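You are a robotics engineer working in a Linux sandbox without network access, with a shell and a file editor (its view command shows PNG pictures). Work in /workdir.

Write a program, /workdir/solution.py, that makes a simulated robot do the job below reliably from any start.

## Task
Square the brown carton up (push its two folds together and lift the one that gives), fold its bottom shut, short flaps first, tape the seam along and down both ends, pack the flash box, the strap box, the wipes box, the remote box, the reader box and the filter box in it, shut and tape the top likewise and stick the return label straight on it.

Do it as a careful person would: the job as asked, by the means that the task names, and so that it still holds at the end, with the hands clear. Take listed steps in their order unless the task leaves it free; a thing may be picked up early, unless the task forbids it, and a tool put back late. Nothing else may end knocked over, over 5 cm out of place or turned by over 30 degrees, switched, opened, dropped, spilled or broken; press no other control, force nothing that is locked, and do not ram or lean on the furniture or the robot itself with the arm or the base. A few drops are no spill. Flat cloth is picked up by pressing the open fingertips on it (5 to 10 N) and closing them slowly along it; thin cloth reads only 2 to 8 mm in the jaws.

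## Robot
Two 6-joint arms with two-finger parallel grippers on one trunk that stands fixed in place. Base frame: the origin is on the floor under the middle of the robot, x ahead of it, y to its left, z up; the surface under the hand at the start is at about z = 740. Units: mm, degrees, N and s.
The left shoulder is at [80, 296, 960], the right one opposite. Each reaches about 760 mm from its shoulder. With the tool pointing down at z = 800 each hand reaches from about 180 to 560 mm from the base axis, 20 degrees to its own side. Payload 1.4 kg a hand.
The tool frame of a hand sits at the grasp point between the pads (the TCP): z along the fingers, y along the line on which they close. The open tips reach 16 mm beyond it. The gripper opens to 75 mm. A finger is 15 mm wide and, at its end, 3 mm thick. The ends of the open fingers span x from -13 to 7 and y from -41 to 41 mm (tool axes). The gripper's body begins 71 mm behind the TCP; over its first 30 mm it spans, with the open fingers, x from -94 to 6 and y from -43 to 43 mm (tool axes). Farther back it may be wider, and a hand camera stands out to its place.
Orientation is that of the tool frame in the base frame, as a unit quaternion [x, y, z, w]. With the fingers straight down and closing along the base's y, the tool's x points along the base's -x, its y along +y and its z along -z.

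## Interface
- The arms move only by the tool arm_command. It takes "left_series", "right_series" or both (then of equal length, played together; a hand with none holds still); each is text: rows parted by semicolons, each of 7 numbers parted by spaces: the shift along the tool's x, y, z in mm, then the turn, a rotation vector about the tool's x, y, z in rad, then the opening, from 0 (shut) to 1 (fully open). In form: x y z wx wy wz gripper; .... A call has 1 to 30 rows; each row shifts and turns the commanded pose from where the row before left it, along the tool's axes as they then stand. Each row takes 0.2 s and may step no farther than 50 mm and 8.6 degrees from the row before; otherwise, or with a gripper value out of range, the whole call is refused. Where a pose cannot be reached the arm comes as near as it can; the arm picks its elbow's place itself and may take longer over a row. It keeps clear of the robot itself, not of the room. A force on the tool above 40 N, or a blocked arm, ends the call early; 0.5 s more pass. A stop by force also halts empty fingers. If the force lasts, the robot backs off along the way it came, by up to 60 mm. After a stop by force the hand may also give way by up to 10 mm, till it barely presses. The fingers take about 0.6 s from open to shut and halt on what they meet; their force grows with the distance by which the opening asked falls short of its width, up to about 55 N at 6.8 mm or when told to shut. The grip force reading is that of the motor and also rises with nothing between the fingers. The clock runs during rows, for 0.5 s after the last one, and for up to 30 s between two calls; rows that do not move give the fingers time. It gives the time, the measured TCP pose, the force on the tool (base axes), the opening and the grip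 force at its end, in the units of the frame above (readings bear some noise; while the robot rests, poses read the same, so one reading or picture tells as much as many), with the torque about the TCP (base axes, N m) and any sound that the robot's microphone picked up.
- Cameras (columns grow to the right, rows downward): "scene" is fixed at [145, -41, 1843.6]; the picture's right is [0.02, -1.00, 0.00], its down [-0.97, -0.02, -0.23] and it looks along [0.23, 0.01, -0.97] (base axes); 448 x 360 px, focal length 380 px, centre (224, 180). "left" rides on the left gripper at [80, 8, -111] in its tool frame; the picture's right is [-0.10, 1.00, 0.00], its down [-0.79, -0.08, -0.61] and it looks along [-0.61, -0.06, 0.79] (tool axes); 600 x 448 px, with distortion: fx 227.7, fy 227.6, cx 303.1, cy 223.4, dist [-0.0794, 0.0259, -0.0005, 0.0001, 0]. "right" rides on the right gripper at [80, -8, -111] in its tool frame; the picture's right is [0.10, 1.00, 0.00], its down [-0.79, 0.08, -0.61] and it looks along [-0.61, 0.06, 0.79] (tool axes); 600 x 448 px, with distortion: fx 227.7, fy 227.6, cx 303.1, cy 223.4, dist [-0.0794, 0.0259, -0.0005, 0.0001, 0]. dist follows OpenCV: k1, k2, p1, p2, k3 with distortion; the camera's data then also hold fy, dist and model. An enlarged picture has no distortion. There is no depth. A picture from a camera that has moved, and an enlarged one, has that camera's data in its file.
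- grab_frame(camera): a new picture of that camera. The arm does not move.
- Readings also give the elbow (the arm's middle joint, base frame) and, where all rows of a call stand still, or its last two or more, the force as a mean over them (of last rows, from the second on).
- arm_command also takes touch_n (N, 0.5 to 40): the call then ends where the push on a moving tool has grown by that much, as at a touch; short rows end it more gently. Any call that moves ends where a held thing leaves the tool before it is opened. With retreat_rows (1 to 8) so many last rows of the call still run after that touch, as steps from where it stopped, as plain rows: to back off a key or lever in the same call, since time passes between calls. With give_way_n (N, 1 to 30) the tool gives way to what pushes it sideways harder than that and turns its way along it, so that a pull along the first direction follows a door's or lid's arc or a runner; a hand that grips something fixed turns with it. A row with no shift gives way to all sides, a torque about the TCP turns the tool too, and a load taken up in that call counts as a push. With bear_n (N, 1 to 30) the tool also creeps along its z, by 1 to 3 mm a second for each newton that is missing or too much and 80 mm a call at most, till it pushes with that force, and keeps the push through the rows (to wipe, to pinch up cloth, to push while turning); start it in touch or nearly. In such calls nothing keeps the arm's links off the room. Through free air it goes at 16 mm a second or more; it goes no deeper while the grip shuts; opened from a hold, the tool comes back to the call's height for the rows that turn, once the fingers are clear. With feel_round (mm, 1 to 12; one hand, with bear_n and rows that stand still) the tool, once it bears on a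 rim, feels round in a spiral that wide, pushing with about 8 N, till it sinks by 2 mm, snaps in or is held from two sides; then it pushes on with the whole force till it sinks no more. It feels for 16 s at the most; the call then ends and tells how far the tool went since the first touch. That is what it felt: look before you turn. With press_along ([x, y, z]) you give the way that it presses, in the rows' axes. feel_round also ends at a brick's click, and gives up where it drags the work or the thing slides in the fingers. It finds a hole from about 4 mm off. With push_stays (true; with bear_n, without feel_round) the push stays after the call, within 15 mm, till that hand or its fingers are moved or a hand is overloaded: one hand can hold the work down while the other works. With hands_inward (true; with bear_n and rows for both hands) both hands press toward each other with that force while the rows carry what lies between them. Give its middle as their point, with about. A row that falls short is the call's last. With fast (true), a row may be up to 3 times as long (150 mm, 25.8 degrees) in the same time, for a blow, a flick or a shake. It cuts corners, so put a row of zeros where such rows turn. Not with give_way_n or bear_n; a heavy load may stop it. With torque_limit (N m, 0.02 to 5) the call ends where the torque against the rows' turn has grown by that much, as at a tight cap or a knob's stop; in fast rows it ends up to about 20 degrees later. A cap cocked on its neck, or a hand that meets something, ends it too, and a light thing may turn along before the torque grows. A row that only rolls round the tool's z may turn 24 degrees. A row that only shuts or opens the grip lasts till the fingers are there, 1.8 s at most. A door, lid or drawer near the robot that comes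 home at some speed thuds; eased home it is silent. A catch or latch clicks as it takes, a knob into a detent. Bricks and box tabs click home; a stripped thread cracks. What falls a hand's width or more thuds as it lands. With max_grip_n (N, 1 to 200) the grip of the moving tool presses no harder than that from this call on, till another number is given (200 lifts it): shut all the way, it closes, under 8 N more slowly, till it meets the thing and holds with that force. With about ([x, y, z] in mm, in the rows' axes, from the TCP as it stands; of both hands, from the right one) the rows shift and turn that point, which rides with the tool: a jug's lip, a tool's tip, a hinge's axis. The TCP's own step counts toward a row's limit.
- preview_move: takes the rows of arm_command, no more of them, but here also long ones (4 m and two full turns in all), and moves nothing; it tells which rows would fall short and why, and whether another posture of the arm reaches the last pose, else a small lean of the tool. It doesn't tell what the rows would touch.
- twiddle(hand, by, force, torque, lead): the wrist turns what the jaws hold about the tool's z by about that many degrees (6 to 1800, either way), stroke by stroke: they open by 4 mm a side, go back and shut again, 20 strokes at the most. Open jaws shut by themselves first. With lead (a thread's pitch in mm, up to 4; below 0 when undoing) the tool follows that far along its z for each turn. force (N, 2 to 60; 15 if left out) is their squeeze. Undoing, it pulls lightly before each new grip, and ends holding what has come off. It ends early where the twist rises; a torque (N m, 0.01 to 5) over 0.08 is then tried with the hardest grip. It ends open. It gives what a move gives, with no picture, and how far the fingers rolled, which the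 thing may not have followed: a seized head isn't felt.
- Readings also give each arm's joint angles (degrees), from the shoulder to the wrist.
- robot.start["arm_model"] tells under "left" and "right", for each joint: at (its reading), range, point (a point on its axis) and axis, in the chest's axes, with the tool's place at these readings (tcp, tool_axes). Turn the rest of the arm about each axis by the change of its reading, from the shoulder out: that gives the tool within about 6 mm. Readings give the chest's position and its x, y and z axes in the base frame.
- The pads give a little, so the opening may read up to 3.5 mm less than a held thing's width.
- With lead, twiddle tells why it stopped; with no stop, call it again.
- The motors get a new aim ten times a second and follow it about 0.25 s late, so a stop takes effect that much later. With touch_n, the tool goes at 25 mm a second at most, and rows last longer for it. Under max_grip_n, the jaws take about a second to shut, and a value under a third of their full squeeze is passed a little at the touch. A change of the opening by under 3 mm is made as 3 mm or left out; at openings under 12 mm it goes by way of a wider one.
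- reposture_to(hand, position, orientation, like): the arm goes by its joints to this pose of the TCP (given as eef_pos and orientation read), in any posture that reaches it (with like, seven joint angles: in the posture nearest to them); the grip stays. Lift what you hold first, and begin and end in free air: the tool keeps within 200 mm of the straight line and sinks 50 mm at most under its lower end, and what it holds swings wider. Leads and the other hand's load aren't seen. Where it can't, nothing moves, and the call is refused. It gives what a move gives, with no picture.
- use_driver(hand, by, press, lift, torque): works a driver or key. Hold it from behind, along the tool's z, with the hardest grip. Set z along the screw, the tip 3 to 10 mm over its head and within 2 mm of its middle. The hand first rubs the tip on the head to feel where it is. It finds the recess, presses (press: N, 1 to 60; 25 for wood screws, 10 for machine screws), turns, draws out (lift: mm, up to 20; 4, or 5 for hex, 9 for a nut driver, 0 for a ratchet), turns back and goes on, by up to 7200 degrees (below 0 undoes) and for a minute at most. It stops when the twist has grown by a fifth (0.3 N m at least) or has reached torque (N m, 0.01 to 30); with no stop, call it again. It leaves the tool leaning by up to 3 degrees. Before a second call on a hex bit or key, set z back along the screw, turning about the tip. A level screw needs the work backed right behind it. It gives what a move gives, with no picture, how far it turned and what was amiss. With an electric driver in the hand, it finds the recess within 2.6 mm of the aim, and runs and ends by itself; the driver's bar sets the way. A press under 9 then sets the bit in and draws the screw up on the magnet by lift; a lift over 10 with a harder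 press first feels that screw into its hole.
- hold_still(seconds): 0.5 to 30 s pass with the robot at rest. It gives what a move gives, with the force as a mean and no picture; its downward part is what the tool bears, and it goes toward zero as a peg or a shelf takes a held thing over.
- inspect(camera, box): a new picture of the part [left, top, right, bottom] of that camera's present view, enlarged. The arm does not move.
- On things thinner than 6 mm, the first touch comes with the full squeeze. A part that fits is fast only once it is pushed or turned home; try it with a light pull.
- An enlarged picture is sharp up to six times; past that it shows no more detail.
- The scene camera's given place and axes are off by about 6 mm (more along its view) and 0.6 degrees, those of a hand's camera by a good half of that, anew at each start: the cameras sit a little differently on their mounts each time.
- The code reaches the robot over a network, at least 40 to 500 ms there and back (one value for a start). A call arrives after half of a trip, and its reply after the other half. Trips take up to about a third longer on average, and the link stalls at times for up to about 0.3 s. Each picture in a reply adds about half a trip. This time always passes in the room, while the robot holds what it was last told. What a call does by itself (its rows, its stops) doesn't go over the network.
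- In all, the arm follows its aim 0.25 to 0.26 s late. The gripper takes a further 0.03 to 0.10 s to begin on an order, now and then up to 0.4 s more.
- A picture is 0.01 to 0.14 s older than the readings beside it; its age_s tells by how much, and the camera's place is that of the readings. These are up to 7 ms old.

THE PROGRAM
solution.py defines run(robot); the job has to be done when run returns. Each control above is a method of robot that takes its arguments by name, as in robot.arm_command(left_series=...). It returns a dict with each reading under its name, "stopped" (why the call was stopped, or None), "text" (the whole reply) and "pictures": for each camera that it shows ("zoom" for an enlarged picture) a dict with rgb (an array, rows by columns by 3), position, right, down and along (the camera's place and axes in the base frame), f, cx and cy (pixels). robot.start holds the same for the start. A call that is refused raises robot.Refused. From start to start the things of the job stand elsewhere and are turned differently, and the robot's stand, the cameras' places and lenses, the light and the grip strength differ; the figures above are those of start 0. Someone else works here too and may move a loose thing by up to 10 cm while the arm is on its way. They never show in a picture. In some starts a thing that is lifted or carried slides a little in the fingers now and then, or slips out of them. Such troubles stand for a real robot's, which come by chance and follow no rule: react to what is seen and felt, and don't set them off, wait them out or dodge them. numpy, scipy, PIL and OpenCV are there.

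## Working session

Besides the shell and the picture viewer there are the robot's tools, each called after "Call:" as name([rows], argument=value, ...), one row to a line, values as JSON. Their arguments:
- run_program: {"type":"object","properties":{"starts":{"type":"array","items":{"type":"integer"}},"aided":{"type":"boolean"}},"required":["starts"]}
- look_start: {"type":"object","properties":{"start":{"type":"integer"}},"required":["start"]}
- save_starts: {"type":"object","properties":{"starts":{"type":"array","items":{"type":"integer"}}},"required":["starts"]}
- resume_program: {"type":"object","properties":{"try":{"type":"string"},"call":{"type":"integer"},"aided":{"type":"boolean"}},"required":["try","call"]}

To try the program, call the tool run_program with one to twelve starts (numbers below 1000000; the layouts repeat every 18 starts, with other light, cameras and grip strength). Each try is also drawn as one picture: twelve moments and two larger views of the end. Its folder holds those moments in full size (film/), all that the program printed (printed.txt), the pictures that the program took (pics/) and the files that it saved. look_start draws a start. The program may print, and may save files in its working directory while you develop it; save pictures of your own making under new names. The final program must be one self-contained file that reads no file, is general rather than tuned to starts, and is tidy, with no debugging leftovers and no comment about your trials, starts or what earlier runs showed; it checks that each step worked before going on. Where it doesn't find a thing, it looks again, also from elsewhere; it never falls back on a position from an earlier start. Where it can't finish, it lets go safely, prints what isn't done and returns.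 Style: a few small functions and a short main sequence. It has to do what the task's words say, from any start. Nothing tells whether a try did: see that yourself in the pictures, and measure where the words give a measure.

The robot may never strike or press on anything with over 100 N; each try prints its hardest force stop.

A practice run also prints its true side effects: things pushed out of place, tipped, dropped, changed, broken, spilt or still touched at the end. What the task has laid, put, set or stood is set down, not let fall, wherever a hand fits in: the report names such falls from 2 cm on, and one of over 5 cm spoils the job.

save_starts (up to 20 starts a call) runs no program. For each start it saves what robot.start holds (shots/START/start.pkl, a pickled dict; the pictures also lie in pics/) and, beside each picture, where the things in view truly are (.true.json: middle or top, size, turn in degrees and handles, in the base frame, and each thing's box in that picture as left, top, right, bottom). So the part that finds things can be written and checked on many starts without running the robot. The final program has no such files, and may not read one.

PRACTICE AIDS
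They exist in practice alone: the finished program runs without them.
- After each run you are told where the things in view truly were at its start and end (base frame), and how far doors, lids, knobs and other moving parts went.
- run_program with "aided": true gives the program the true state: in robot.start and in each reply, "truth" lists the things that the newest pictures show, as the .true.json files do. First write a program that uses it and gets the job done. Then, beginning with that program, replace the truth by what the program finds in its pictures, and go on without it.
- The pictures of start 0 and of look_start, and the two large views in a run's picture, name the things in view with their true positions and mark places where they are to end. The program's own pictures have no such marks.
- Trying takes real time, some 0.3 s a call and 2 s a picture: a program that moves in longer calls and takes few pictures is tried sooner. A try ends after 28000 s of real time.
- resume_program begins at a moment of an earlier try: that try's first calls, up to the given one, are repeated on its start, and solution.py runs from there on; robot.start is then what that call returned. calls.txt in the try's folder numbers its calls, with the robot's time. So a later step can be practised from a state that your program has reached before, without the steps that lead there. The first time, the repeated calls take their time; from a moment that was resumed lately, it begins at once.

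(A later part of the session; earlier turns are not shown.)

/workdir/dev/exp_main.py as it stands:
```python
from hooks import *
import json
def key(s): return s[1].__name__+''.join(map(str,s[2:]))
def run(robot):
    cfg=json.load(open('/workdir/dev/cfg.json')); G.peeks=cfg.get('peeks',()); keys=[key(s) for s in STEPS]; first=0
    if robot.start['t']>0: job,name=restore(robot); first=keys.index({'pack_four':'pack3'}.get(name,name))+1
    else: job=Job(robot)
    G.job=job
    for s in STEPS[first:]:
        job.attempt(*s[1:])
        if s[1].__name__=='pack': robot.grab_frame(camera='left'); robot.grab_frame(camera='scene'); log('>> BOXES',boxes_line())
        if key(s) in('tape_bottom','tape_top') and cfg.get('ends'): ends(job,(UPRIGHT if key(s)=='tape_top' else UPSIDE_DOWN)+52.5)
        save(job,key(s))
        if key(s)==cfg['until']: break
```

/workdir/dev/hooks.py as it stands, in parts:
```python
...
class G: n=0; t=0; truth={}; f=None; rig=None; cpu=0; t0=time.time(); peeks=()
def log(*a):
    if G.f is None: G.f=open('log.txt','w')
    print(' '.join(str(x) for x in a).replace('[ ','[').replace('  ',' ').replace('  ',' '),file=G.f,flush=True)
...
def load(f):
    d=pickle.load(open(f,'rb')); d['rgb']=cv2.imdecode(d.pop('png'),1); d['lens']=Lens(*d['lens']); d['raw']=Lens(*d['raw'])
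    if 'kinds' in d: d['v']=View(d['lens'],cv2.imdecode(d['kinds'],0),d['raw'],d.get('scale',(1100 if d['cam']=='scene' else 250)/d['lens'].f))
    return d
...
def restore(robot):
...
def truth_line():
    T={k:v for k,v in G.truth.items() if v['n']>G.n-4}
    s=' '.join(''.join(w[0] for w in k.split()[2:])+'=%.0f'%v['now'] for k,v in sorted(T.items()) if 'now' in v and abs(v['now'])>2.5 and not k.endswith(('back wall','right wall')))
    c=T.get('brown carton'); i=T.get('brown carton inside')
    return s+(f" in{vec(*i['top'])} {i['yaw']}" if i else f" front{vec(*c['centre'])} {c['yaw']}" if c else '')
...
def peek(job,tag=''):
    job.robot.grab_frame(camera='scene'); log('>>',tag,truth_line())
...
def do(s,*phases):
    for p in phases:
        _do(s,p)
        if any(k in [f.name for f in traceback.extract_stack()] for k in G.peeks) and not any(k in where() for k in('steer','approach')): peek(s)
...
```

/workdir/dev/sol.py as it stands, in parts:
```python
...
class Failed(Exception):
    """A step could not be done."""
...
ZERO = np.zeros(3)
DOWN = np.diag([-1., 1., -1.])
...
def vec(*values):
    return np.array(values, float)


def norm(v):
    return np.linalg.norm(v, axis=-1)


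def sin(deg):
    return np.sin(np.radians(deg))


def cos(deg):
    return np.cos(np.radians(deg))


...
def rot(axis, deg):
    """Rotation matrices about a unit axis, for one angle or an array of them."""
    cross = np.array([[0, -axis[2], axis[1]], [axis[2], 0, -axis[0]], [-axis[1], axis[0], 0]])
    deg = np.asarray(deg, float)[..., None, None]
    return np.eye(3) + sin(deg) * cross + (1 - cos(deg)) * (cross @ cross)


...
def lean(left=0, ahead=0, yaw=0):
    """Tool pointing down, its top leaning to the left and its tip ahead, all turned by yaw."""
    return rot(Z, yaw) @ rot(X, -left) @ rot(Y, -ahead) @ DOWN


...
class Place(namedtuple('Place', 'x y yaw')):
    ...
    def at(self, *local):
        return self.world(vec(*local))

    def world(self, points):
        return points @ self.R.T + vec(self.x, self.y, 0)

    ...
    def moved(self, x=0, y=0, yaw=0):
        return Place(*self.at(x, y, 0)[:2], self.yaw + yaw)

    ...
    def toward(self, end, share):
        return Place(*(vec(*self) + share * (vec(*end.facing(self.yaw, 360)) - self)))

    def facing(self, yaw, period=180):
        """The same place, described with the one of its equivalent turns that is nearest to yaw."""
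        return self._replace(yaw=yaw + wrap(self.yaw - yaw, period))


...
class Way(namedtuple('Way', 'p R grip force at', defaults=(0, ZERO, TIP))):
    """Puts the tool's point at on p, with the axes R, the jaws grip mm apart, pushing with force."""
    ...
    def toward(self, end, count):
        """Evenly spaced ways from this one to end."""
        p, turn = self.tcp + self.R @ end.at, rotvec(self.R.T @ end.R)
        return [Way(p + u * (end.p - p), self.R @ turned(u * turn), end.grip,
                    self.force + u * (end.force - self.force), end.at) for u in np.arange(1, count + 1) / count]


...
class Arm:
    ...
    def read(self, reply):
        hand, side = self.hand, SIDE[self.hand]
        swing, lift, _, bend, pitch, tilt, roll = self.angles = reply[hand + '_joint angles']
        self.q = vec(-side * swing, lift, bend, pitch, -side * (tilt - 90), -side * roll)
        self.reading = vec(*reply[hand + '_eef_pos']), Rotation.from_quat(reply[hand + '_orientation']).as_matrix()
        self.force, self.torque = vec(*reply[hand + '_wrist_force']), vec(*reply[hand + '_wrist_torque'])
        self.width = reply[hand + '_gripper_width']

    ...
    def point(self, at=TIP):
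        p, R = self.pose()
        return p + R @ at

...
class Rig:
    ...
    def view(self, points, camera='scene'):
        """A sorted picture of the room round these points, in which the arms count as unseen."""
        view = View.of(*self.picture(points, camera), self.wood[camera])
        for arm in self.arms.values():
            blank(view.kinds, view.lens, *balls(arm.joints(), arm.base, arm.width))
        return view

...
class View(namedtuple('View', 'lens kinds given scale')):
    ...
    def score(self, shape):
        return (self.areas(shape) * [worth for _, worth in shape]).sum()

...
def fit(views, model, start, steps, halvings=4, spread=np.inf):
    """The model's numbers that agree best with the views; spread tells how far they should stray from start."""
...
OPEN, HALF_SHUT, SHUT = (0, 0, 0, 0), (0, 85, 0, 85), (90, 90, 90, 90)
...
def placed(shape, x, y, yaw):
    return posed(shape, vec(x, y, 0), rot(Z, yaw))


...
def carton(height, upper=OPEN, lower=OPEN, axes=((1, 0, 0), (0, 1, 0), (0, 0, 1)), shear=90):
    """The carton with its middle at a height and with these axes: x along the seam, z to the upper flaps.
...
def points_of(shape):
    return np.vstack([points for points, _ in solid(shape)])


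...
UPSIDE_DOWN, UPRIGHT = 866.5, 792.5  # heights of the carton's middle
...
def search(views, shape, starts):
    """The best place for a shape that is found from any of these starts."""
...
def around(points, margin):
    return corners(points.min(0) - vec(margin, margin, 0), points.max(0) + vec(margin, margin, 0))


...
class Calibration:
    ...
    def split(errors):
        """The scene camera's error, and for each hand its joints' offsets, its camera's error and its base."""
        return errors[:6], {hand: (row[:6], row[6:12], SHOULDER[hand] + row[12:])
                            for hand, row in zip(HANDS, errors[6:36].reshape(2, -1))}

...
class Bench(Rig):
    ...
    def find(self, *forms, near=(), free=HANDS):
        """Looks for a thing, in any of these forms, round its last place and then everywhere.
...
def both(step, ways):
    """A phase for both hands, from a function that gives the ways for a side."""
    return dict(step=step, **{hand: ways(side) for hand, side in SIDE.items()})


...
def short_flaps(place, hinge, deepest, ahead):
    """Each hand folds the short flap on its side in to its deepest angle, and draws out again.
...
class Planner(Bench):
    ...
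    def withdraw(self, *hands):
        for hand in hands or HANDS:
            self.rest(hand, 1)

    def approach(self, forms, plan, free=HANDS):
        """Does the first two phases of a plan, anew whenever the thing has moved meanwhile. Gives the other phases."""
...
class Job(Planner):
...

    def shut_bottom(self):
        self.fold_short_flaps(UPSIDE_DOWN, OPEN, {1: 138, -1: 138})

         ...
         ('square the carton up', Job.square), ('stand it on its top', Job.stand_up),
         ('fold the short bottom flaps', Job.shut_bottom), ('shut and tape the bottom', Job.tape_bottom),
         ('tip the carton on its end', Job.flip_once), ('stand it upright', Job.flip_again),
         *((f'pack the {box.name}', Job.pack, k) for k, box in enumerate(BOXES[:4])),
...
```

Call:
resume_program(try="129_start49", call=220, aided=true)

```text
start 49: the program ran to its end; ended at 438 s after 33 calls; force stops 0; side effects: rt carton right top is still touched; rt carton front bottom is still touched; rt carton front top is still touched; rt carton right bottom is still touched; picture: runs/130_start49/film.png
truly, at the start (base frame, mm): brown carton middle [394.0, 127.0, 742.0], turned -93.0 degrees; flash box middle [515.0, 416.0, 764.0], turned -91.0 degrees; brown carton inside top [350.0, 129.0, 818.0], turned -93.0 degrees; strap box middle [514.0, 326.0, 760.0], turned -91.0 degrees; wipes box middle [310.0, 419.0, 758.0], turned -91.0 degrees; remote box middle [301.0, 329.0, 757.0], turned -91.0 degrees; reader box middle [404.0, 328.0, 755.0], turned -91.0 degrees; filter box middle [410.0, 418.0, 754.0], turned -91.0 degrees; return label middle [513.0, -462.0, 815.0], turned -56.0 degrees; brown carton back bottom flap middle [297.0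, -18.0, 751.0], turned to 0.0 degrees (shut 90.0, open 0.0); brown carton back wall middle [386.0, -23.0, 751.0], turned to 178.0 degrees (shut 90.0, open 0.0); brown carton front bottom flap middle [305.0, 132.0, 742.0], turned to 0.0 degrees (shut 90.0, open 0.0); brown carton left bottom flap middle [311.0, 167.0, 748.0], turned to 0.0 degrees (shut 90.0, open 0.0); loan tray middle [410.0, 374.0, 746.0], turned -91.0 degrees; brown carton left wall middle [396.0, 162.0, 748.0], turned to 2.0 degrees (shut 90.0, open 0.0); brown carton back top flap middle [474.0, -28.0, 751.0], turned to 0.0 degrees (shut 90.0, open 0.0)
truly, at the end (base frame, mm): brown carton middle [192.0, -568.0, 878.0], turned 118.0 degrees; flash box middle [515.0, 416.0, 764.0], turned -91.0 degrees; strap box middle [514.0, 326.0, 760.0], turned -91.0 degrees; wipes box middle [310.0, 419.0, 758.0], turned -91.0 degrees; remote box middle [301.0, 329.0, 757.0], turned -91.0 degrees; reader box middle [404.0, 328.0, 755.0], turned -91.0 degrees; filter box middle [410.0, 418.0, 754.0], turned -91.0 degrees; return label middle [513.0, -462.0, 815.0], turned -56.0 degrees; brown carton right bottom flap middle [104.0, -558.0, 1024.0], turned to 8.2 degrees (shut 90.0, open 0.0); brown carton front bottom flap middle [223.0, -612.0, 948.0], turned to -8.5 degrees (shut 90.0, open 0.0); brown carton right wall middle [78.0, -509.0, 960.0], turned to 72.9 degrees (shut 90.0, open 0.0); brown carton back bottom flap middle [72.0, -655.0, 977.0], turned to -1.4 degrees (shut 90.0, open 0.0); brown carton back wall middle [46.0, -608.0, 907.0], turned to 107.1 degrees (shut 90.0, open 0.0); brown carton right top flap middle [52.0, -460.0, 897.0], turned to -9.1 degrees (shut 90.0, open 0.0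); brown carton front top flap middle [163.0, -523.0, 808.0], turned to 4.5 degrees (shut 90.0, open 0.0); brown carton left bottom flap middle [185.0, -711.0, 893.0], turned to 1.1 degrees (shut 90.0, open 0.0)
truly, parts that move: brown carton back bottom flap turns from 90 (shut) to 0 (open) degrees: 0 at the start, -6.5 to 0 on the way, -1.4 at the end; brown carton back wall turns from 90 (shut) to 0 (open) degrees: 178 at the start, 45 to 178 on the way, 107.1 at the end; brown carton front bottom flap turns from 90 (shut) to 0 (open) degrees: 0 at the start, -11.9 to 0.1 on the way, -8.5 at the end; brown carton left bottom flap turns from 90 (shut) to 0 (open) degrees: 0 at the start, 0 to 9.4 on the way, 1.1 at the end; brown carton left wall turns from 90 (shut) to 0 (open) degrees: 2 at the start, 2 to 135 on the way, 72.9 at the end; brown carton back top flap turns from 90 (shut) to 0 (open) degrees: 0 at the start, 0 to 54.6 on the way, 28.1 at the end; brown carton front top flap turns from 90 (shut) to 0 (open) degrees: 0 at the start, -15.1 to 4.5 on the way, 4.5 at the end; brown carton left top flap turns from 90 (shut) to 0 (open) degrees: 0 at the start, 0 to 0 on the way, 0 at the end
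```

```bash
cd /workdir; V=xxx W=230 tools/ll 49 . 50
```

```text
RESTORED /workdir/runs/129_start49/s_stand_up.pk miss 0.4
%221 fold_short_flaps/approach/find scores [[8726], [21899]]
@221 fold_short_flaps/approach/find carton [289.3 77.8 -82.3] lw=82 in[303 87 911] -81.0
#222 t=379.2 approach/hover/travel l p[269.3 224.4 1025.4] e[-0.3 1.3 2.4] F[0.9 -0.5 -0.2] w56.4 
#223 t=386.0 approach/hover/travel r p[309.8 -69.5 1021.9] e[0.7 -2.1 -1.1] F[0.8 0.2 -0.2] w56.0 
%227 fold_short_flaps/approach/find scores [[6269, 81207, 83897], [18201, 88754, 89094]]
@227 fold_short_flaps/approach/find carton [289.3 76.8 -79] lw=82 in[303 87 911] -81.0
#228 t=390.1 shut_bottom/fold_short_flaps/approach l p[261.1 220.7 1025.8] e[-0.3 0 2.8] F[0.2 0.9 -0.6] w56.4 
#228 t=390.1 shut_bottom/fold_short_flaps/approach r p[318.3 -67 1023.6] e[1.1 0 0.6] F[-2.1 0.2 -0.5] w56.0 
#229 t=393.1 shut_bottom/fold_short_flaps/approach l p[262.1 208.4 968.5] e[-1.7 0.5 3.5] F[-0.6 -0.2 0.1] w56.4 
#229 t=393.1 shut_bottom/fold_short_flaps/approach r p[314.8 -55.3 968.9] e[0.1 -1 3.9] F[0 0.1 1] w56.0 
#234 t=399.2 shut_bottom/fold_short_flaps l p[267.7 150.1 961.2] e[-7.1 -1.6 -0.8] F[-0.4 1 0.1] w56.4 
#234 t=399.2 shut_bottom/fold_short_flaps r p[307.8 4.7 964.3] e[4 2.8 2.3] F[-1.3 -1.5 -0.2] w56.0 
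>> lbf=4 lw=44 in[295 129 911] -30.0
#236 t=403.9 shut_bottom/fold_short_flaps l p[272.5 129.9 894] e[-4 -13.1 26.1] F[-1.1 5.2 18.1] w56.4 
#236 t=403.9 shut_bottom/fold_short_flaps r p[322.6 32.1 926.3] e[20.5 21.4 58.4] F[-3 -7.8 19.6] w56.8 
FAIL do:1529 < fold_short_flaps:1750 < shut_bottom:1906 < attempt:1949 a hand was stopped
>> bbf=-5 fbf=-9 lbf=9 lw=5 rbf=5 in[293 148 915] -20.0
#238 t=405.2 recover l p[277.6 130.4 897.3] e[5.1 0.5 3.3] F[2.5 3.4 3.1] w66.0 
#239 t=407.9 recover l p[269.5 142.2 1028.8] e[-0.6 1.9 2.2] F[0.6 -0.5 0.3] w66.4 
#240 t=409.6 recover r p[326 33.2 919.6] e[-0.2 -1.2 -4.8] F[-0.3 -0.1 0.1] w66.4 
#241 t=412.3 recover r p[321.9 18.8 1054.3] e[-2.4 -3.5 -2] F[-1.3 0 -2.5] w66.4 
#242 t=416.7 withdraw/rest/travel l p[167.9 495.4 975.6] e[2.3 1.2 3.9] F[0.9 -0.1 1] w0.0 
#243 t=423.5 withdraw/rest/travel r p[276.3 -471.7 1000.7] e[30.7 -5 14.4] F[1.9 -0.9 7.2] w2.8 
#244 t=425.4 withdraw/rest/travel r p[211.8 -532.1 998.1] e[45.1 -42.5 26.5] F[7.6 -5.2 11.7] w2.8 
FAIL travel:468 < rest:480 < withdraw:1549 < recover:1626 < attempt:1948 the right arm was stopped on its way
>> fbf=-9 ftf=-15 rbf=7 in[208 -606 911] 132.0
%247 fold_short_flaps/approach/find scores [[912], [363]]
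?247 fold_short_flaps/approach/find carton rejected [108.3 174.3 -90] ['0.32/0.07']
%248 approach/find/seek scores [[1080], [99]]
?248 approach/find/seek carton rejected [107.8 170.8 -90] ['0.79/0.03']
#249 t=430.6 seek/rest/travel l p[-1.2 517.8 974.4] e[0.6 1.6 2.7] F[1.1 -0.5 -0.9] w0.0 
#250 t=433.1 seek/rest/travel r p[1.2 -569.9 989.6] e[2 -58.3 18] F[3.4 -6.2 6.2] w2.4 
FAIL travel:468 < rest:480 < looks:973 < seek:1044 < find:1027 < approach:1553 < fold_short_flaps:1744 < shut_bottom:1906 < attempt:1949 the right arm was stopped on its way
>> btf=54 fbf=-9 ftf=-8 lw=76 rbf=8 rtf=-14 front[30 -598 880] 80.0
#252 t=435.9 withdraw/rest/travel l p[165.3 494.5 972] e[-0.3 0.3 0.3] F[0 -1 -0.7] w0.0 
#253 t=438.4 withdraw/rest/travel r p[168.1 -545.2 986.7] e[1.4 -55.6 15.1] F[-0.8 -6.7 0.7] w2.4 
EXC failed:144 < travel:468 < rest:480 < withdraw:1549 < recover:1626 < recover:140 < attempt:1948 hooks.Enough: the right arm was stopped on its way
```

View /workdir/runs/130_start49/film.png

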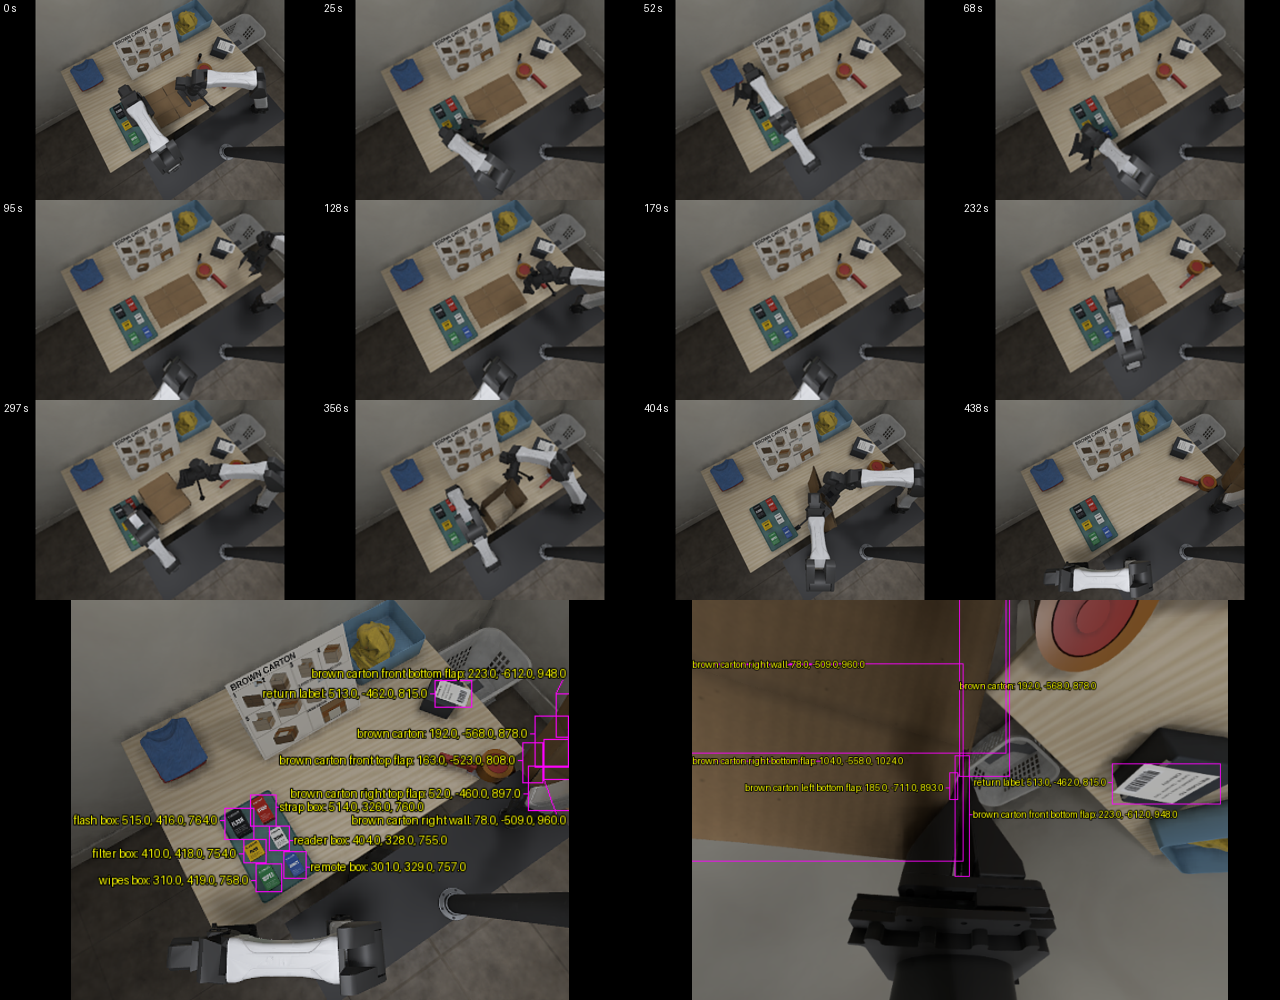

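```bash
cd /workdir/dev; cat > exp.py <<'E'
from hooks import *
def full():
    T=G.truth; i=T.get('brown carton inside'); s=truth_line()
    return s
def run(robot):
    job,name=restore(robot); G.job=job
    height=UPSIDE_DOWN; deepest={1:138,-1:138}
    forms=[carton(height,OPEN,OPEN)]
    start,fold,back=job.approach(forms,lambda place,ahead=20: short_flaps(place,height+46.5,deepest,ahead))
    peek(job)
    l=[job.left.aim]+start['left']; r=[job.right.aim]+start['right']
    for k in range(3):
        for a,b in zip(l[k].toward(l[k+1],3),r[k].toward(r[k+1],3)):
            job.do(dict(left=[a],right=[b])); peek(job)
    job.robot.grab_frame(camera='left'); job.robot.grab_frame(camera='right')
E
```

```text
(no output)
```

Call:
resume_program(try="129_start49", call=220, aided=true)

```text
start 49: the program ran to its end; ended at 406 s after 34 calls; force stops 0; side effects: rt carton left bottom is still touched; rt carton back bottom is still touched; rt carton right bottom is still touched; rt carton front bottom is still touched; picture: runs/131_start49/film.png
truly, at the start (base frame, mm): brown carton middle [394.0, 127.0, 742.0], turned -93.0 degrees; flash box middle [515.0, 416.0, 764.0], turned -91.0 degrees; brown carton inside top [350.0, 129.0, 818.0], turned -93.0 degrees; strap box middle [514.0, 326.0, 760.0], turned -91.0 degrees; wipes box middle [310.0, 419.0, 758.0], turned -91.0 degrees; remote box middle [301.0, 329.0, 757.0], turned -91.0 degrees; reader box middle [404.0, 328.0, 755.0], turned -91.0 degrees; filter box middle [410.0, 418.0, 754.0], turned -91.0 degrees; return label middle [513.0, -462.0, 815.0], turned -56.0 degrees; brown carton back bottom flap middle [297.0, -18.0, 751.0], turned to 0.0 degrees (shut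 90.0, open 0.0); brown carton back wall middle [386.0, -23.0, 751.0], turned to 178.0 degrees (shut 90.0, open 0.0); brown carton front bottom flap middle [305.0, 132.0, 742.0], turned to 0.0 degrees (shut 90.0, open 0.0); brown carton left bottom flap middle [311.0, 167.0, 748.0], turned to 0.0 degrees (shut 90.0, open 0.0); loan tray middle [410.0, 374.0, 746.0], turned -91.0 degrees; brown carton left wall middle [396.0, 162.0, 748.0], turned to 2.0 degrees (shut 90.0, open 0.0); brown carton back top flap middle [474.0, -28.0, 751.0], turned to 0.0 degrees (shut 90.0, open 0.0)
truly, at the end (base frame, mm): brown carton middle [255.0, 60.0, 866.0], turned -34.0 degrees; flash box middle [515.0, 416.0, 764.0], turned -91.0 degrees; brown carton inside top [297.0, 124.0, 911.0], turned -34.0 degrees; strap box middle [514.0, 326.0, 760.0], turned -91.0 degrees; wipes box middle [310.0, 419.0, 758.0], turned -91.0 degrees; remote box middle [301.0, 329.0, 757.0], turned -91.0 degrees; reader box middle [404.0, 328.0, 755.0], turned -91.0 degrees; filter box middle [410.0, 418.0, 754.0], turned -91.0 degrees; return label middle [513.0, -462.0, 815.0], turned -56.0 degrees; brown carton left bottom flap middle [236.0, 145.0, 951.0], turned to 2.8 degrees (shut 90.0, open 0.0); brown carton front bottom flap middle [254.0, 60.0, 955.0], turned to -0.7 degrees (shut 90.0, open 0.0); brown carton right bottom flap middle [419.0, 21.0, 951.0], turned to 1.8 degrees (shut 90.0, open 0.0); brown carton left wall middle [236.0, 147.0, 866.0], turned to 50.6 degrees (shut 90.0, open 0.0); brown carton back bottom flap middle [401.0, 107.0, 955.0], turned to -0.8 degrees (shut 90.0, open 0.0); brown carton right wall middle [419.0, 20.0, 866.0], turned to 50.6 degrees (shut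 90.0, open 0.0); brown carton back wall middle [400.0, 106.0, 866.0], turned to 129.4 degrees (shut 90.0, open 0.0)
truly, parts that move: brown carton back bottom flap turns from 90 (shut) to 0 (open) degrees: 0 at the start, -0.8 to 0 on the way, -0.8 at the end; brown carton back wall turns from 90 (shut) to 0 (open) degrees: 178 at the start, 98.2 to 178 on the way, 129.4 at the end; brown carton front bottom flap turns from 90 (shut) to 0 (open) degrees: 0 at the start, -0.7 to 0.1 on the way, -0.7 at the end; brown carton left bottom flap turns from 90 (shut) to 0 (open) degrees: 0 at the start, 0 to 4.9 on the way, 2.8 at the end; brown carton left wall turns from 90 (shut) to 0 (open) degrees: 2 at the start, 2 to 81.7 on the way, 50.6 at the end; brown carton back top flap turns from 90 (shut) to 0 (open) degrees: 0 at the start, 0 to 0 on the way, 0 at the end; brown carton left top flap turns from 90 (shut) to 0 (open) degrees: 0 at the start, 0 to 0 on the way, 0 at the end; brown carton right bottom flap turns from 90 (shut) to 0 (open) degrees: 0.1 at the start, 0.1 to 4.9 on the way, 1.8 at the end
```

```bash
cd /workdir; V=xxx W=230 tools/ll 49 '#229' 50
```

```text
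#229 t=392.6 approach l p[262.5 207.7 968.3] e[-1.4 -0.2 3.3] F[0.2 0.1 0.4] w56.4 
#229 t=392.6 approach r p[315.2 -55.5 967.9] e[0.5 -1.3 2.9] F[0.6 -0.2 0.2] w56.0 
>> lw=82 in[303 87 911] -81.0
#235 t=396.4 l p[263.9 200.8 968.7] e[-1.3 0.1 3.7] F[0 0.4 1.2] w56.4 
#235 t=396.4 r p[313.4 -49.1 968.6] e[0 -2 3.6] F[-0.2 -0.5 -0.6] w56.0 
>> lw=82 in[303 87 911] -81.0
#237 t=397.6 l p[265.3 194.3 967.4] e[-1.4 0.8 2.4] F[0.3 1.1 1.4] w56.4 
#237 t=397.6 r p[312.1 -42.7 966.9] e[0.1 -2.9 1.9] F[-0.3 -0.9 0.3] w56.0 
>> in[302 87 911] -79.0
#239 t=398.7 l p[266.1 187.9 967] e[-1.9 1.6 2] F[0.9 -0.2 -0.2] w56.4 
#239 t=398.7 r p[310.5 -37.2 965.9] e[-0 -4.5 0.9] F[0.3 -0.7 -0.7] w56.0 
>> in[301 86 911] -71.0
#241 t=399.9 l p[265.8 184.9 964.7] e[-3 2.4 -0.8] F[0.4 1.3 0] w56.4 
#241 t=399.9 r p[309.8 -32.8 965.2] e[0 -3.9 -0.4] F[-0.4 -1.3 -0.8] w56.0 
>> lbf=4 lw=79 rbf=5 in[301 90 911] -70.0
#243 t=401.0 l p[267.2 178.6 966.5] e[-2.3 -0.3 0.4] F[-0.1 0.8 -1.1] w56.4 
#243 t=401.0 r p[308 -24.9 966] e[-1.1 0.3 -0.1] F[-0.6 -2.1 -0.3] w56.0 
>> lbf=5 lw=68 rbf=5 in[297 105 911] -56.0
#245 t=402.1 l p[267.4 171 968.2] e[-2.8 -4.2 1.5] F[-1.3 1.5 -0.6] w56.4 
#245 t=402.1 r p[307 -17.9 969] e[-1.4 3.5 2.4] F[-2 -1.6 -1.8] w56.0 
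>> lbf=5 lw=59 rbf=4 in[292 114 911] -48.0
#247 t=403.2 l p[268.7 166.2 969.1] e[-2.3 -5.1 2.8] F[-0.4 0.7 -0.9] w56.4 
#247 t=403.2 r p[305.5 -13.1 968.4] e[-2.1 4.5 2.1] F[-0.9 -0.9 0] w56.0 
>> lbf=4 lw=56 rbf=4 in[294 119 911] -41.0
#249 t=404.4 l p[268.9 163.1 968.3] e[-2.9 -4.2 2.3] F[-0.6 1.7 -0.1] w56.4 
#249 t=404.4 r p[304.8 -10.1 966.8] e[-2 3.5 0.8] F[0.8 -1.9 -0.9] w56.0 
>> lbf=4 lw=53 rbf=4 in[295 122 911] -38.0
#251 t=405.6 l p[268.8 159.7 966.9] e[-3.7 -3.7 1.2] F[-1.2 0.9 0.2] w56.4 
#251 t=405.6 r p[304.9 -6.9 965.4] e[-1.2 2.9 -0.3] F[0.3 -2.3 -1] w56.0 
>> lbf=3 lw=51 in[295 122 911] -38.0
```

```bash
cd /workdir; tools/ed <<'E'
fn('short_flaps','''def truing(place, ahead):
    """Both hands pinch the short flaps of the upturned carton, which sets them square to its long walls."""
    frame = place.moved(yaw=90).facing(0)

    def pinch(up, grip):
        return both(10, lambda side: [Way(frame.at(0, side * 110, UPSIDE_DOWN + 108 + up), lean(0, ahead, frame.yaw),
                                          grip, ZERO, ZERO)])

    return pinch(60, 50), pinch(0, 50), pinch(0, 0), pinch(0, 50), pinch(60, 50)


def short_flaps(place, hinge, deepest, ahead):
    """Each hand folds the short flap on its side in to its deepest angle, and draws out again."""
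    frame = place.moved(yaw=90)

    def way(side, angle, off=0, out=62):
        along, normal = vec(0, -side * sin(angle), cos(angle)), vec(0, side * cos(angle), sin(angle))
        R = lean(0, np.interp(angle, (0, 60, 150), (ahead, ahead - 12, 3)), frame.yaw) @ DOWN
        R = R @ rot(X, -side * np.interp(angle, (0, 80, 150), (45, 30, 18))) @ DOWN @ rot(Z, 90 * side)
        return Way(frame.world(vec(0, side * 110, hinge) + out * along + (1.5 + off) * normal), R, 0,
                   frame.R @ normal * (-3 if angle > 5 and not off else 0))

    return (both(15, lambda side: [way(side, 0, 35, 110)]), both(15, lambda side: [way(side, 0, 22)]),
            both(10, lambda side: [way(side, min(angle, deepest[side])) for angle in range(0, 157, 12)]),
            both(10, lambda side: [way(side, min(angle, deepest[side]), 2) for angle in (125, 105, 85)]
                 + [way(side, 90, 120)]))
''')
sub(('''        start, fold, back = self.approach(
            forms, lambda place, ahead=20: short_flaps(place, height + 46.5, deepest, ahead))
        self.do(start)
        if sum((arm.aim.p - arm.point()) @ arm.aim.force / norm(arm.aim.force) for arm in self.arms.values()) > 35:
            self.do({hand: start[hand][::-1] for hand in HANDS})
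            raise Failed('the short flaps are jammed')
        self.do(fold)
''','''        fold, back = self.approach(forms, lambda place, ahead=20: short_flaps(place, height + 46.5, deepest, ahead))
        self.do(fold)
'''))
E
cat > /tmp/sk.py <<'E'
from hooks import *
import re
for d in sorted(glob.glob('/workdir/runs/12[5-9]_start*')):
    L=open(d+'/log.txt').read()
    if '=== stand_up' not in L: continue
    post=L[L.index('=== stand_up'):]
    m=re.search(r'@(\d+) \S+ carton \[(.*?)\](.*)',post); n=int(m[1]); P=[float(x) for x in m[2].split()]
    lw=re.findall(r'(?:lw|rw)=(\d+)',post[:post.index('shut_bottom/fold_short_flaps l')])
    v=load(f'{d}/p{n:04d}_scene.pkl')['v']; t=time.time()
    f=lambda x,y,yaw,s: placed(carton(UPSIDE_DOWN,shear=s).shape,x,y,yaw)
    r=fit([v],f,vec(*P,90),(4,4,2,4),3)
    r2=max((fit([v],f,vec(*P,s),(4,4,2,2),3) for s in(82,90,98)),key=lambda x:v.score(f(*x)))
    print(d[-7:],lw[-1:],m[3][-6:],P[2],r[2:],r2[2:],'%.1f'%(time.time()-t))
E
cd dev; PYTHONPATH=.:$PYTHONPATH python3 /tmp/sk.py
```

```text
start28 ['90']  -91.0 -90.0 [-90.   89.5] [-90.   89.5] 0.1
start23 ['88']  -87.0 -87.1 [-86.1  87. ] [-86.1  87.2] 0.2
start30 ['91']  -91.0 -91.6 [-91.3  91.5] [-91.3  91.8] 0.2
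start33 ['86']  -87.0 -88.0 [-87.  86.] [-87.5  85.5] 0.1
start20 ['87']  -90.0 -90.1 [-89.6  87. ] [-89.6  87. ] 0.2
start22 ['86']  -88.0 -88.1 [-87.8  87. ] [-87.8  86.8] 0.3
start24 ['88']  -90.0 -89.9 [-89.7  88. ] [-89.7  88. ] 0.2
start25 ['85']  -86.0 -86.6 [-85.6  85. ] [-85.6  84.8] 0.2
start31 ['89']  -92.0 -92.1 [-92.3  90. ] [-92.1  89.8] 0.1
start51 ['88']  -89.0 -89.2 [-89.2  89.5] [-89.2  89.5] 0.1
start57 ['87']  -89.0 -89.4 [-89.4  87.5] [-88.9  87.5] 0.1
start59 ['85']  -85.0 -84.1 [-84.6  82. ] [-84.6  83.5] 0.2
start26 ['86']  -88.0 -88.2 [-87.7  86. ] [-87.7  86. ] 0.2
start27 ['86']  -86.0 -87.4 [-86.9  86.5] [-86.4  87.5] 0.2
start32 ['85']  -86.0 -86.8 [-86.3  86. ] [-86.3  85.5] 0.1
start34 ['85']  -87.0 -87.6 [-87.1  85. ] [-87.1  85.5] 0.1
start35 ['90']  -91.0 -91.2 [-90.7  89.5] [-90.7  89.5] 0.1
start36 ['87']  -91.0 -91.7 [-91.   86.5] [-91.7  88. ] 0.1
start41 ['84']  -85.0 -86.4 [-85.9  86. ] [-84.4  84. ] 0.1
start42 ['87']  -89.0 -87.7 [-89.7  88. ] [-89.7  88. ] 0.2
start43 ['89']  -87.0 -88.3 [-88.3  89.5] [-87.  88.] 0.1
start46 ['92']  -92.0 -91.0 [-91.  91.] [-91.  91.] 0.1
start49 ['82']  -81.0 -82.3 [-81.3  82. ] [-81.3  82. ] 0.1
start69 ['89']  -89.0 -88.3 [-88.   88.5] [-88.3  89. ] 0.1
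```

```bash
cd /workdir; tools/ed <<'E'
sub(("place.moved(yaw=90).facing(0)","place.moved(yaw=90)"),
('''    def shut_bottom(self):
''','''    def standing_shear(self):
        """The angle between the walls of the upturned carton."""
        def model(x, y, yaw, shear):
            return placed(carton(UPSIDE_DOWN, shear=shear).shape, x, y, yaw)

        start = vec(*self.find(carton(UPSIDE_DOWN)), 90)
        return fit([self.view(around(points_of(model(*start)), 30))], model, start, (4, 4, 2, 4), 3)[3]

    def true_up(self):
        """Takes the skew out of the upturned carton, in which the short flaps would jam."""
        shear = self.standing_shear()
        if abs(shear - 90) > 3:
            self.do(*self.approach([carton(UPSIDE_DOWN, shear=shear)], lambda place, ahead=45: truing(place, ahead)))
            self.withdraw()
            if abs(self.standing_shear() - 90) > 4.5:
                raise Failed('the carton is out of square')

    def shut_bottom(self):
'''),
("""         ('fold the short bottom flaps', Job.shut_bottom), ('shut and tape the bottom', Job.tape_bottom),
""","""         ('set its walls square', Job.true_up), ('fold the short bottom flaps', Job.shut_bottom),
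         ('shut and tape the bottom', Job.tape_bottom),
"""))
E
cp dev/exp_main.py dev/exp.py; echo '{"until":"shut_bottom","peeks":["true_up"],"ends":0}' > dev/cfg.json
```

```text
(no output)
```

Call:
resume_program(try="129_start49", call=220, aided=true)

```text
start 49: the program ran to its end; ended at 469 s after 48 calls; force stops 0; side effects: none; picture: runs/132_start49/film.png
truly, at the start (base frame, mm): brown carton middle [394.0, 127.0, 742.0], turned -93.0 degrees; flash box middle [515.0, 416.0, 764.0], turned -91.0 degrees; brown carton inside top [350.0, 129.0, 818.0], turned -93.0 degrees; strap box middle [514.0, 326.0, 760.0], turned -91.0 degrees; wipes box middle [310.0, 419.0, 758.0], turned -91.0 degrees; remote box middle [301.0, 329.0, 757.0], turned -91.0 degrees; reader box middle [404.0, 328.0, 755.0], turned -91.0 degrees; filter box middle [410.0, 418.0, 754.0], turned -91.0 degrees; return label middle [513.0, -462.0, 815.0], turned -56.0 degrees; brown carton back bottom flap middle [297.0, -18.0, 751.0], turned to 0.0 degrees (shut 90.0, open 0.0); brown carton back wall middle [386.0, -23.0, 751.0], turned to 178.0 degrees (shut 90.0, open 0.0); brown carton front bottom flap middle [305.0, 132.0, 742.0], turned to 0.0 degrees (shut 90.0, open 0.0); brown carton left bottom flap middle [311.0, 167.0, 748.0], turned to 0.0 degrees (shut 90.0, open 0.0); loan tray middle [410.0, 374.0, 746.0], turned -91.0 degrees; brown carton left wall middle [396.0, 162.0, 748.0], turned to 2.0 degrees (shut 90.0, open 0.0); brown carton back top flap middle [474.0, -28.0, 751.0], turned to 0.0 degrees (shut 90.0, open 0.0)
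truly, at the end (base frame, mm): brown carton middle [229.0, 67.0, 866.0], turned -81.0 degrees; flash box middle [515.0, 416.0, 764.0], turned -91.0 degrees; brown carton inside top [304.0, 79.0, 911.0], turned -81.0 degrees; strap box middle [514.0, 326.0, 760.0], turned -91.0 degrees; wipes box middle [310.0, 419.0, 758.0], turned -91.0 degrees; remote box middle [301.0, 329.0, 757.0], turned -91.0 degrees; reader box middle [404.0, 328.0, 755.0], turned -91.0 degrees; filter box middle [410.0, 418.0, 754.0], turned -91.0 degrees; return label middle [513.0, -462.0, 815.0], turned -56.0 degrees; red tape gun middle [336.0, -406.0, 769.0], turned -80.0 degrees; brown carton left wall middle [287.0, 186.0, 866.0], turned to 87.4 degrees (shut 90.0, open 0.0); loan tray middle [410.0, 374.0, 746.0], turned -91.0 degrees; brown carton left bottom flap middle [291.0, 149.0, 916.0], turned to 86.5 degrees (shut 90.0, open 0.0); brown carton left top flap middle [287.0, 186.0, 782.0], turned to 0.0 degrees (shut 90.0, open 0.0); label feeder middle [534.0, -448.0, 777.0], turned -56.0 degrees; brown carton front bottom flap middle [228.0, 67.0, 955.0], turned to -0.9 degrees (shut 90.0, open 0.0)
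truly, parts that move: brown carton back bottom flap turns from 90 (shut) to 0 (open) degrees: 0 at the start, -1.5 to 0 on the way, -1.5 at the end; brown carton back wall turns from 90 (shut) to 0 (open) degrees: 178 at the start, 92.5 to 178 on the way, 92.6 at the end; brown carton front bottom flap turns from 90 (shut) to 0 (open) degrees: 0 at the start, -0.9 to 0.1 on the way, -0.9 at the end; brown carton left bottom flap turns from 90 (shut) to 0 (open) degrees: 0 at the start, 0 to 142.9 on the way, 86.5 at the end; brown carton left wall turns from 90 (shut) to 0 (open) degrees: 2 at the start, 2 to 87.4 on the way, 87.4 at the end; brown carton back top flap turns from 90 (shut) to 0 (open) degrees: 0 at the start, 0 to 0.3 on the way, 0.3 at the end; brown carton left top flap turns from 90 (shut) to 0 (open) degrees: 0 at the start, 0 to 0 on the way, 0 at the end; brown carton right bottom flap turns from 90 (shut) to 0 (open) degrees: 0.1 at the start, 0.1 to 143.8 on the way, 87.1 at the end
```

```bash
cd /workdir; V=xxx W=230 tools/ll 49 . 60 | grep -v '^%'
```

```text
RESTORED /workdir/runs/129_start49/s_stand_up.pk miss 0.4
@221 true_up/standing_shear/find carton [289.3 77.8 -82.3] lw=82 in[303 87 911] -81.0
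@223 true_up/approach/find carton [290.3 75.8 -81.3] lw=82 in[303 87 911] -81.0
#224 t=377.3 approach/hover/travel l p[284.7 188.2 1027.2] e[-2.1 1.6 3.3] F[2.1 0.1 -0.3] w49.6 
#225 t=382.5 approach/hover/travel r p[318.8 -32.3 1024.1] e[-1.4 -1.5 0.2] F[1.1 1.5 0.8] w50.0 
@229 true_up/approach/find carton [291.3 77.3 -83.5] lw=82 in[303 87 911] -81.0
#230 t=385.9 true_up/approach l p[290.4 189.2 1027.3] e[-1.8 1 3.4] F[-1.2 -0.1 -1.7] w49.6 
#230 t=385.9 true_up/approach r p[316.4 -30.9 1024.7] e[-0.7 -0.5 0.9] F[-0.9 -0.6 0] w50.0 
#231 t=389.1 true_up/approach l p[290.6 189.4 967.3] e[-1.6 1.3 3.4] F[0.5 -1 0.6] w49.6 
#231 t=389.1 true_up/approach r p[316.5 -32.4 966.2] e[-0.6 -2 2.3] F[0.4 -0.1 0.3] w50.0 
#236 t=392.8 true_up l p[290.5 190.3 967.1] e[-1.7 2.2 3.2] F[0.1 0.5 2.2] w2.4 
#236 t=392.8 true_up r p[317.1 -34.7 965.3] e[0 -4.3 1.4] F[-0.3 -0.4 -0.1] w2.4 
>> lw=87 in[304 81 911] -81.0
#238 t=394.4 true_up l p[290.1 189.9 965.8] e[-2.1 1.8 2] F[-0.6 -0.5 -0.3] w50.4 
#238 t=394.4 true_up r p[317.4 -33.7 964.8] e[0.3 -3.3 0.9] F[1 -0.2 -0.2] w50.4 
>> lw=87 in[304 81 911] -81.0
#240 t=396.8 true_up l p[291 189.3 1025.3] e[-1.2 1.1 1.4] F[0.4 0.3 -0.3] w50.4 
#240 t=396.8 true_up r p[318.3 -30.6 1023.2] e[1.2 -0.2 -0.7] F[0.6 -0.9 -0.6] w50.4 
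>> lw=87 front[228 68 866] -81.0
#242 t=401.4 withdraw/rest/travel l p[164.8 494.1 974.1] e[-0.8 -0.1 2.4] F[-0.6 -0.9 -1.2] w0.0 
#243 t=406.3 withdraw/rest/travel r p[169.1 -491.3 972.4] e[2.5 -1.7 0.9] F[-0.2 0.7 -1.2] w0.0 
@245 true_up/standing_shear/find carton [290.8 77.3 -82.3] lw=87 in[304 81 911] -81.0
=== true_up call 247 t=409.4 cpu 3 wall 27
@248 fold_short_flaps/approach/find carton [290.8 77.3 -82] lw=87 in[304 81 911] -81.0
#249 t=417.0 approach/hover/travel l p[270.4 224 1025.4] e[-0.1 1.6 2.4] F[-0.1 0.2 1.4] w0.0 
#250 t=423.7 approach/hover/travel r p[312.4 -68.4 1023.1] e[1.2 -0.7 0.1] F[0.5 0.2 -0.2] w0.0 
@254 fold_short_flaps/approach/find carton [290.8 75.3 -81] lw=87 in[304 81 911] -81.0
#255 t=427.5 shut_bottom/fold_short_flaps/approach l p[267.4 220.3 1025.7] e[-0.5 0.2 2.7] F[0.4 0.8 2] w0.0 
#255 t=427.5 shut_bottom/fold_short_flaps/approach r p[314.1 -68.8 1023.5] e[0.4 0.6 0.5] F[-0.4 -0.2 0] w0.0 
#256 t=430.2 shut_bottom/fold_short_flaps/approach l p[268.7 207.5 978.5] e[-1.2 0.3 3.5] F[-0.5 0.4 1.3] w0.0 
#256 t=430.2 shut_bottom/fold_short_flaps/approach r p[311.3 -56.8 978.1] e[-0.4 -0.2 3.1] F[-0.4 -0.3 1.2] w0.0 
#261 t=438.9 shut_bottom/fold_short_flaps l p[277 142.6 870.4] e[-3.3 0.7 2.5] F[0.1 -3.2 2.5] w0.0 
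#261 t=438.9 shut_bottom/fold_short_flaps r p[301.3 8.4 870.8] e[-0 -0.3 2.8] F[-0.2 2 1.7] w0.0 
#263 t=456.4 shut_bottom/fold_short_flaps l p[281.6 124.4 1036.4] e[-1.7 1.7 1.9] F[-0.5 0.5 -1.3] w0.0 
#263 t=456.4 shut_bottom/fold_short_flaps r p[297.5 27.7 1035.7] e[-0.8 -0.3 1.2] F[0.3 -0.5 -1.4] w0.0 
#264 t=460.7 withdraw/rest/travel l p[166.1 495.4 975.8] e[0.5 1.2 4.1] F[1.3 0 0.3] w0.0 
#265 t=465.7 withdraw/rest/travel r p[168.7 -490.5 971.8] e[2 -0.9 0.2] F[0.7 -0.7 -0.2] w0.0 
@267 fold_short_flaps/expect/find carton [292.8 75.3 -82.5] lbf=86 lw=87 rbf=87 in[304 79 911] -81.0
=== shut_bottom call 268 t=468.5 cpu 6 wall 77
```

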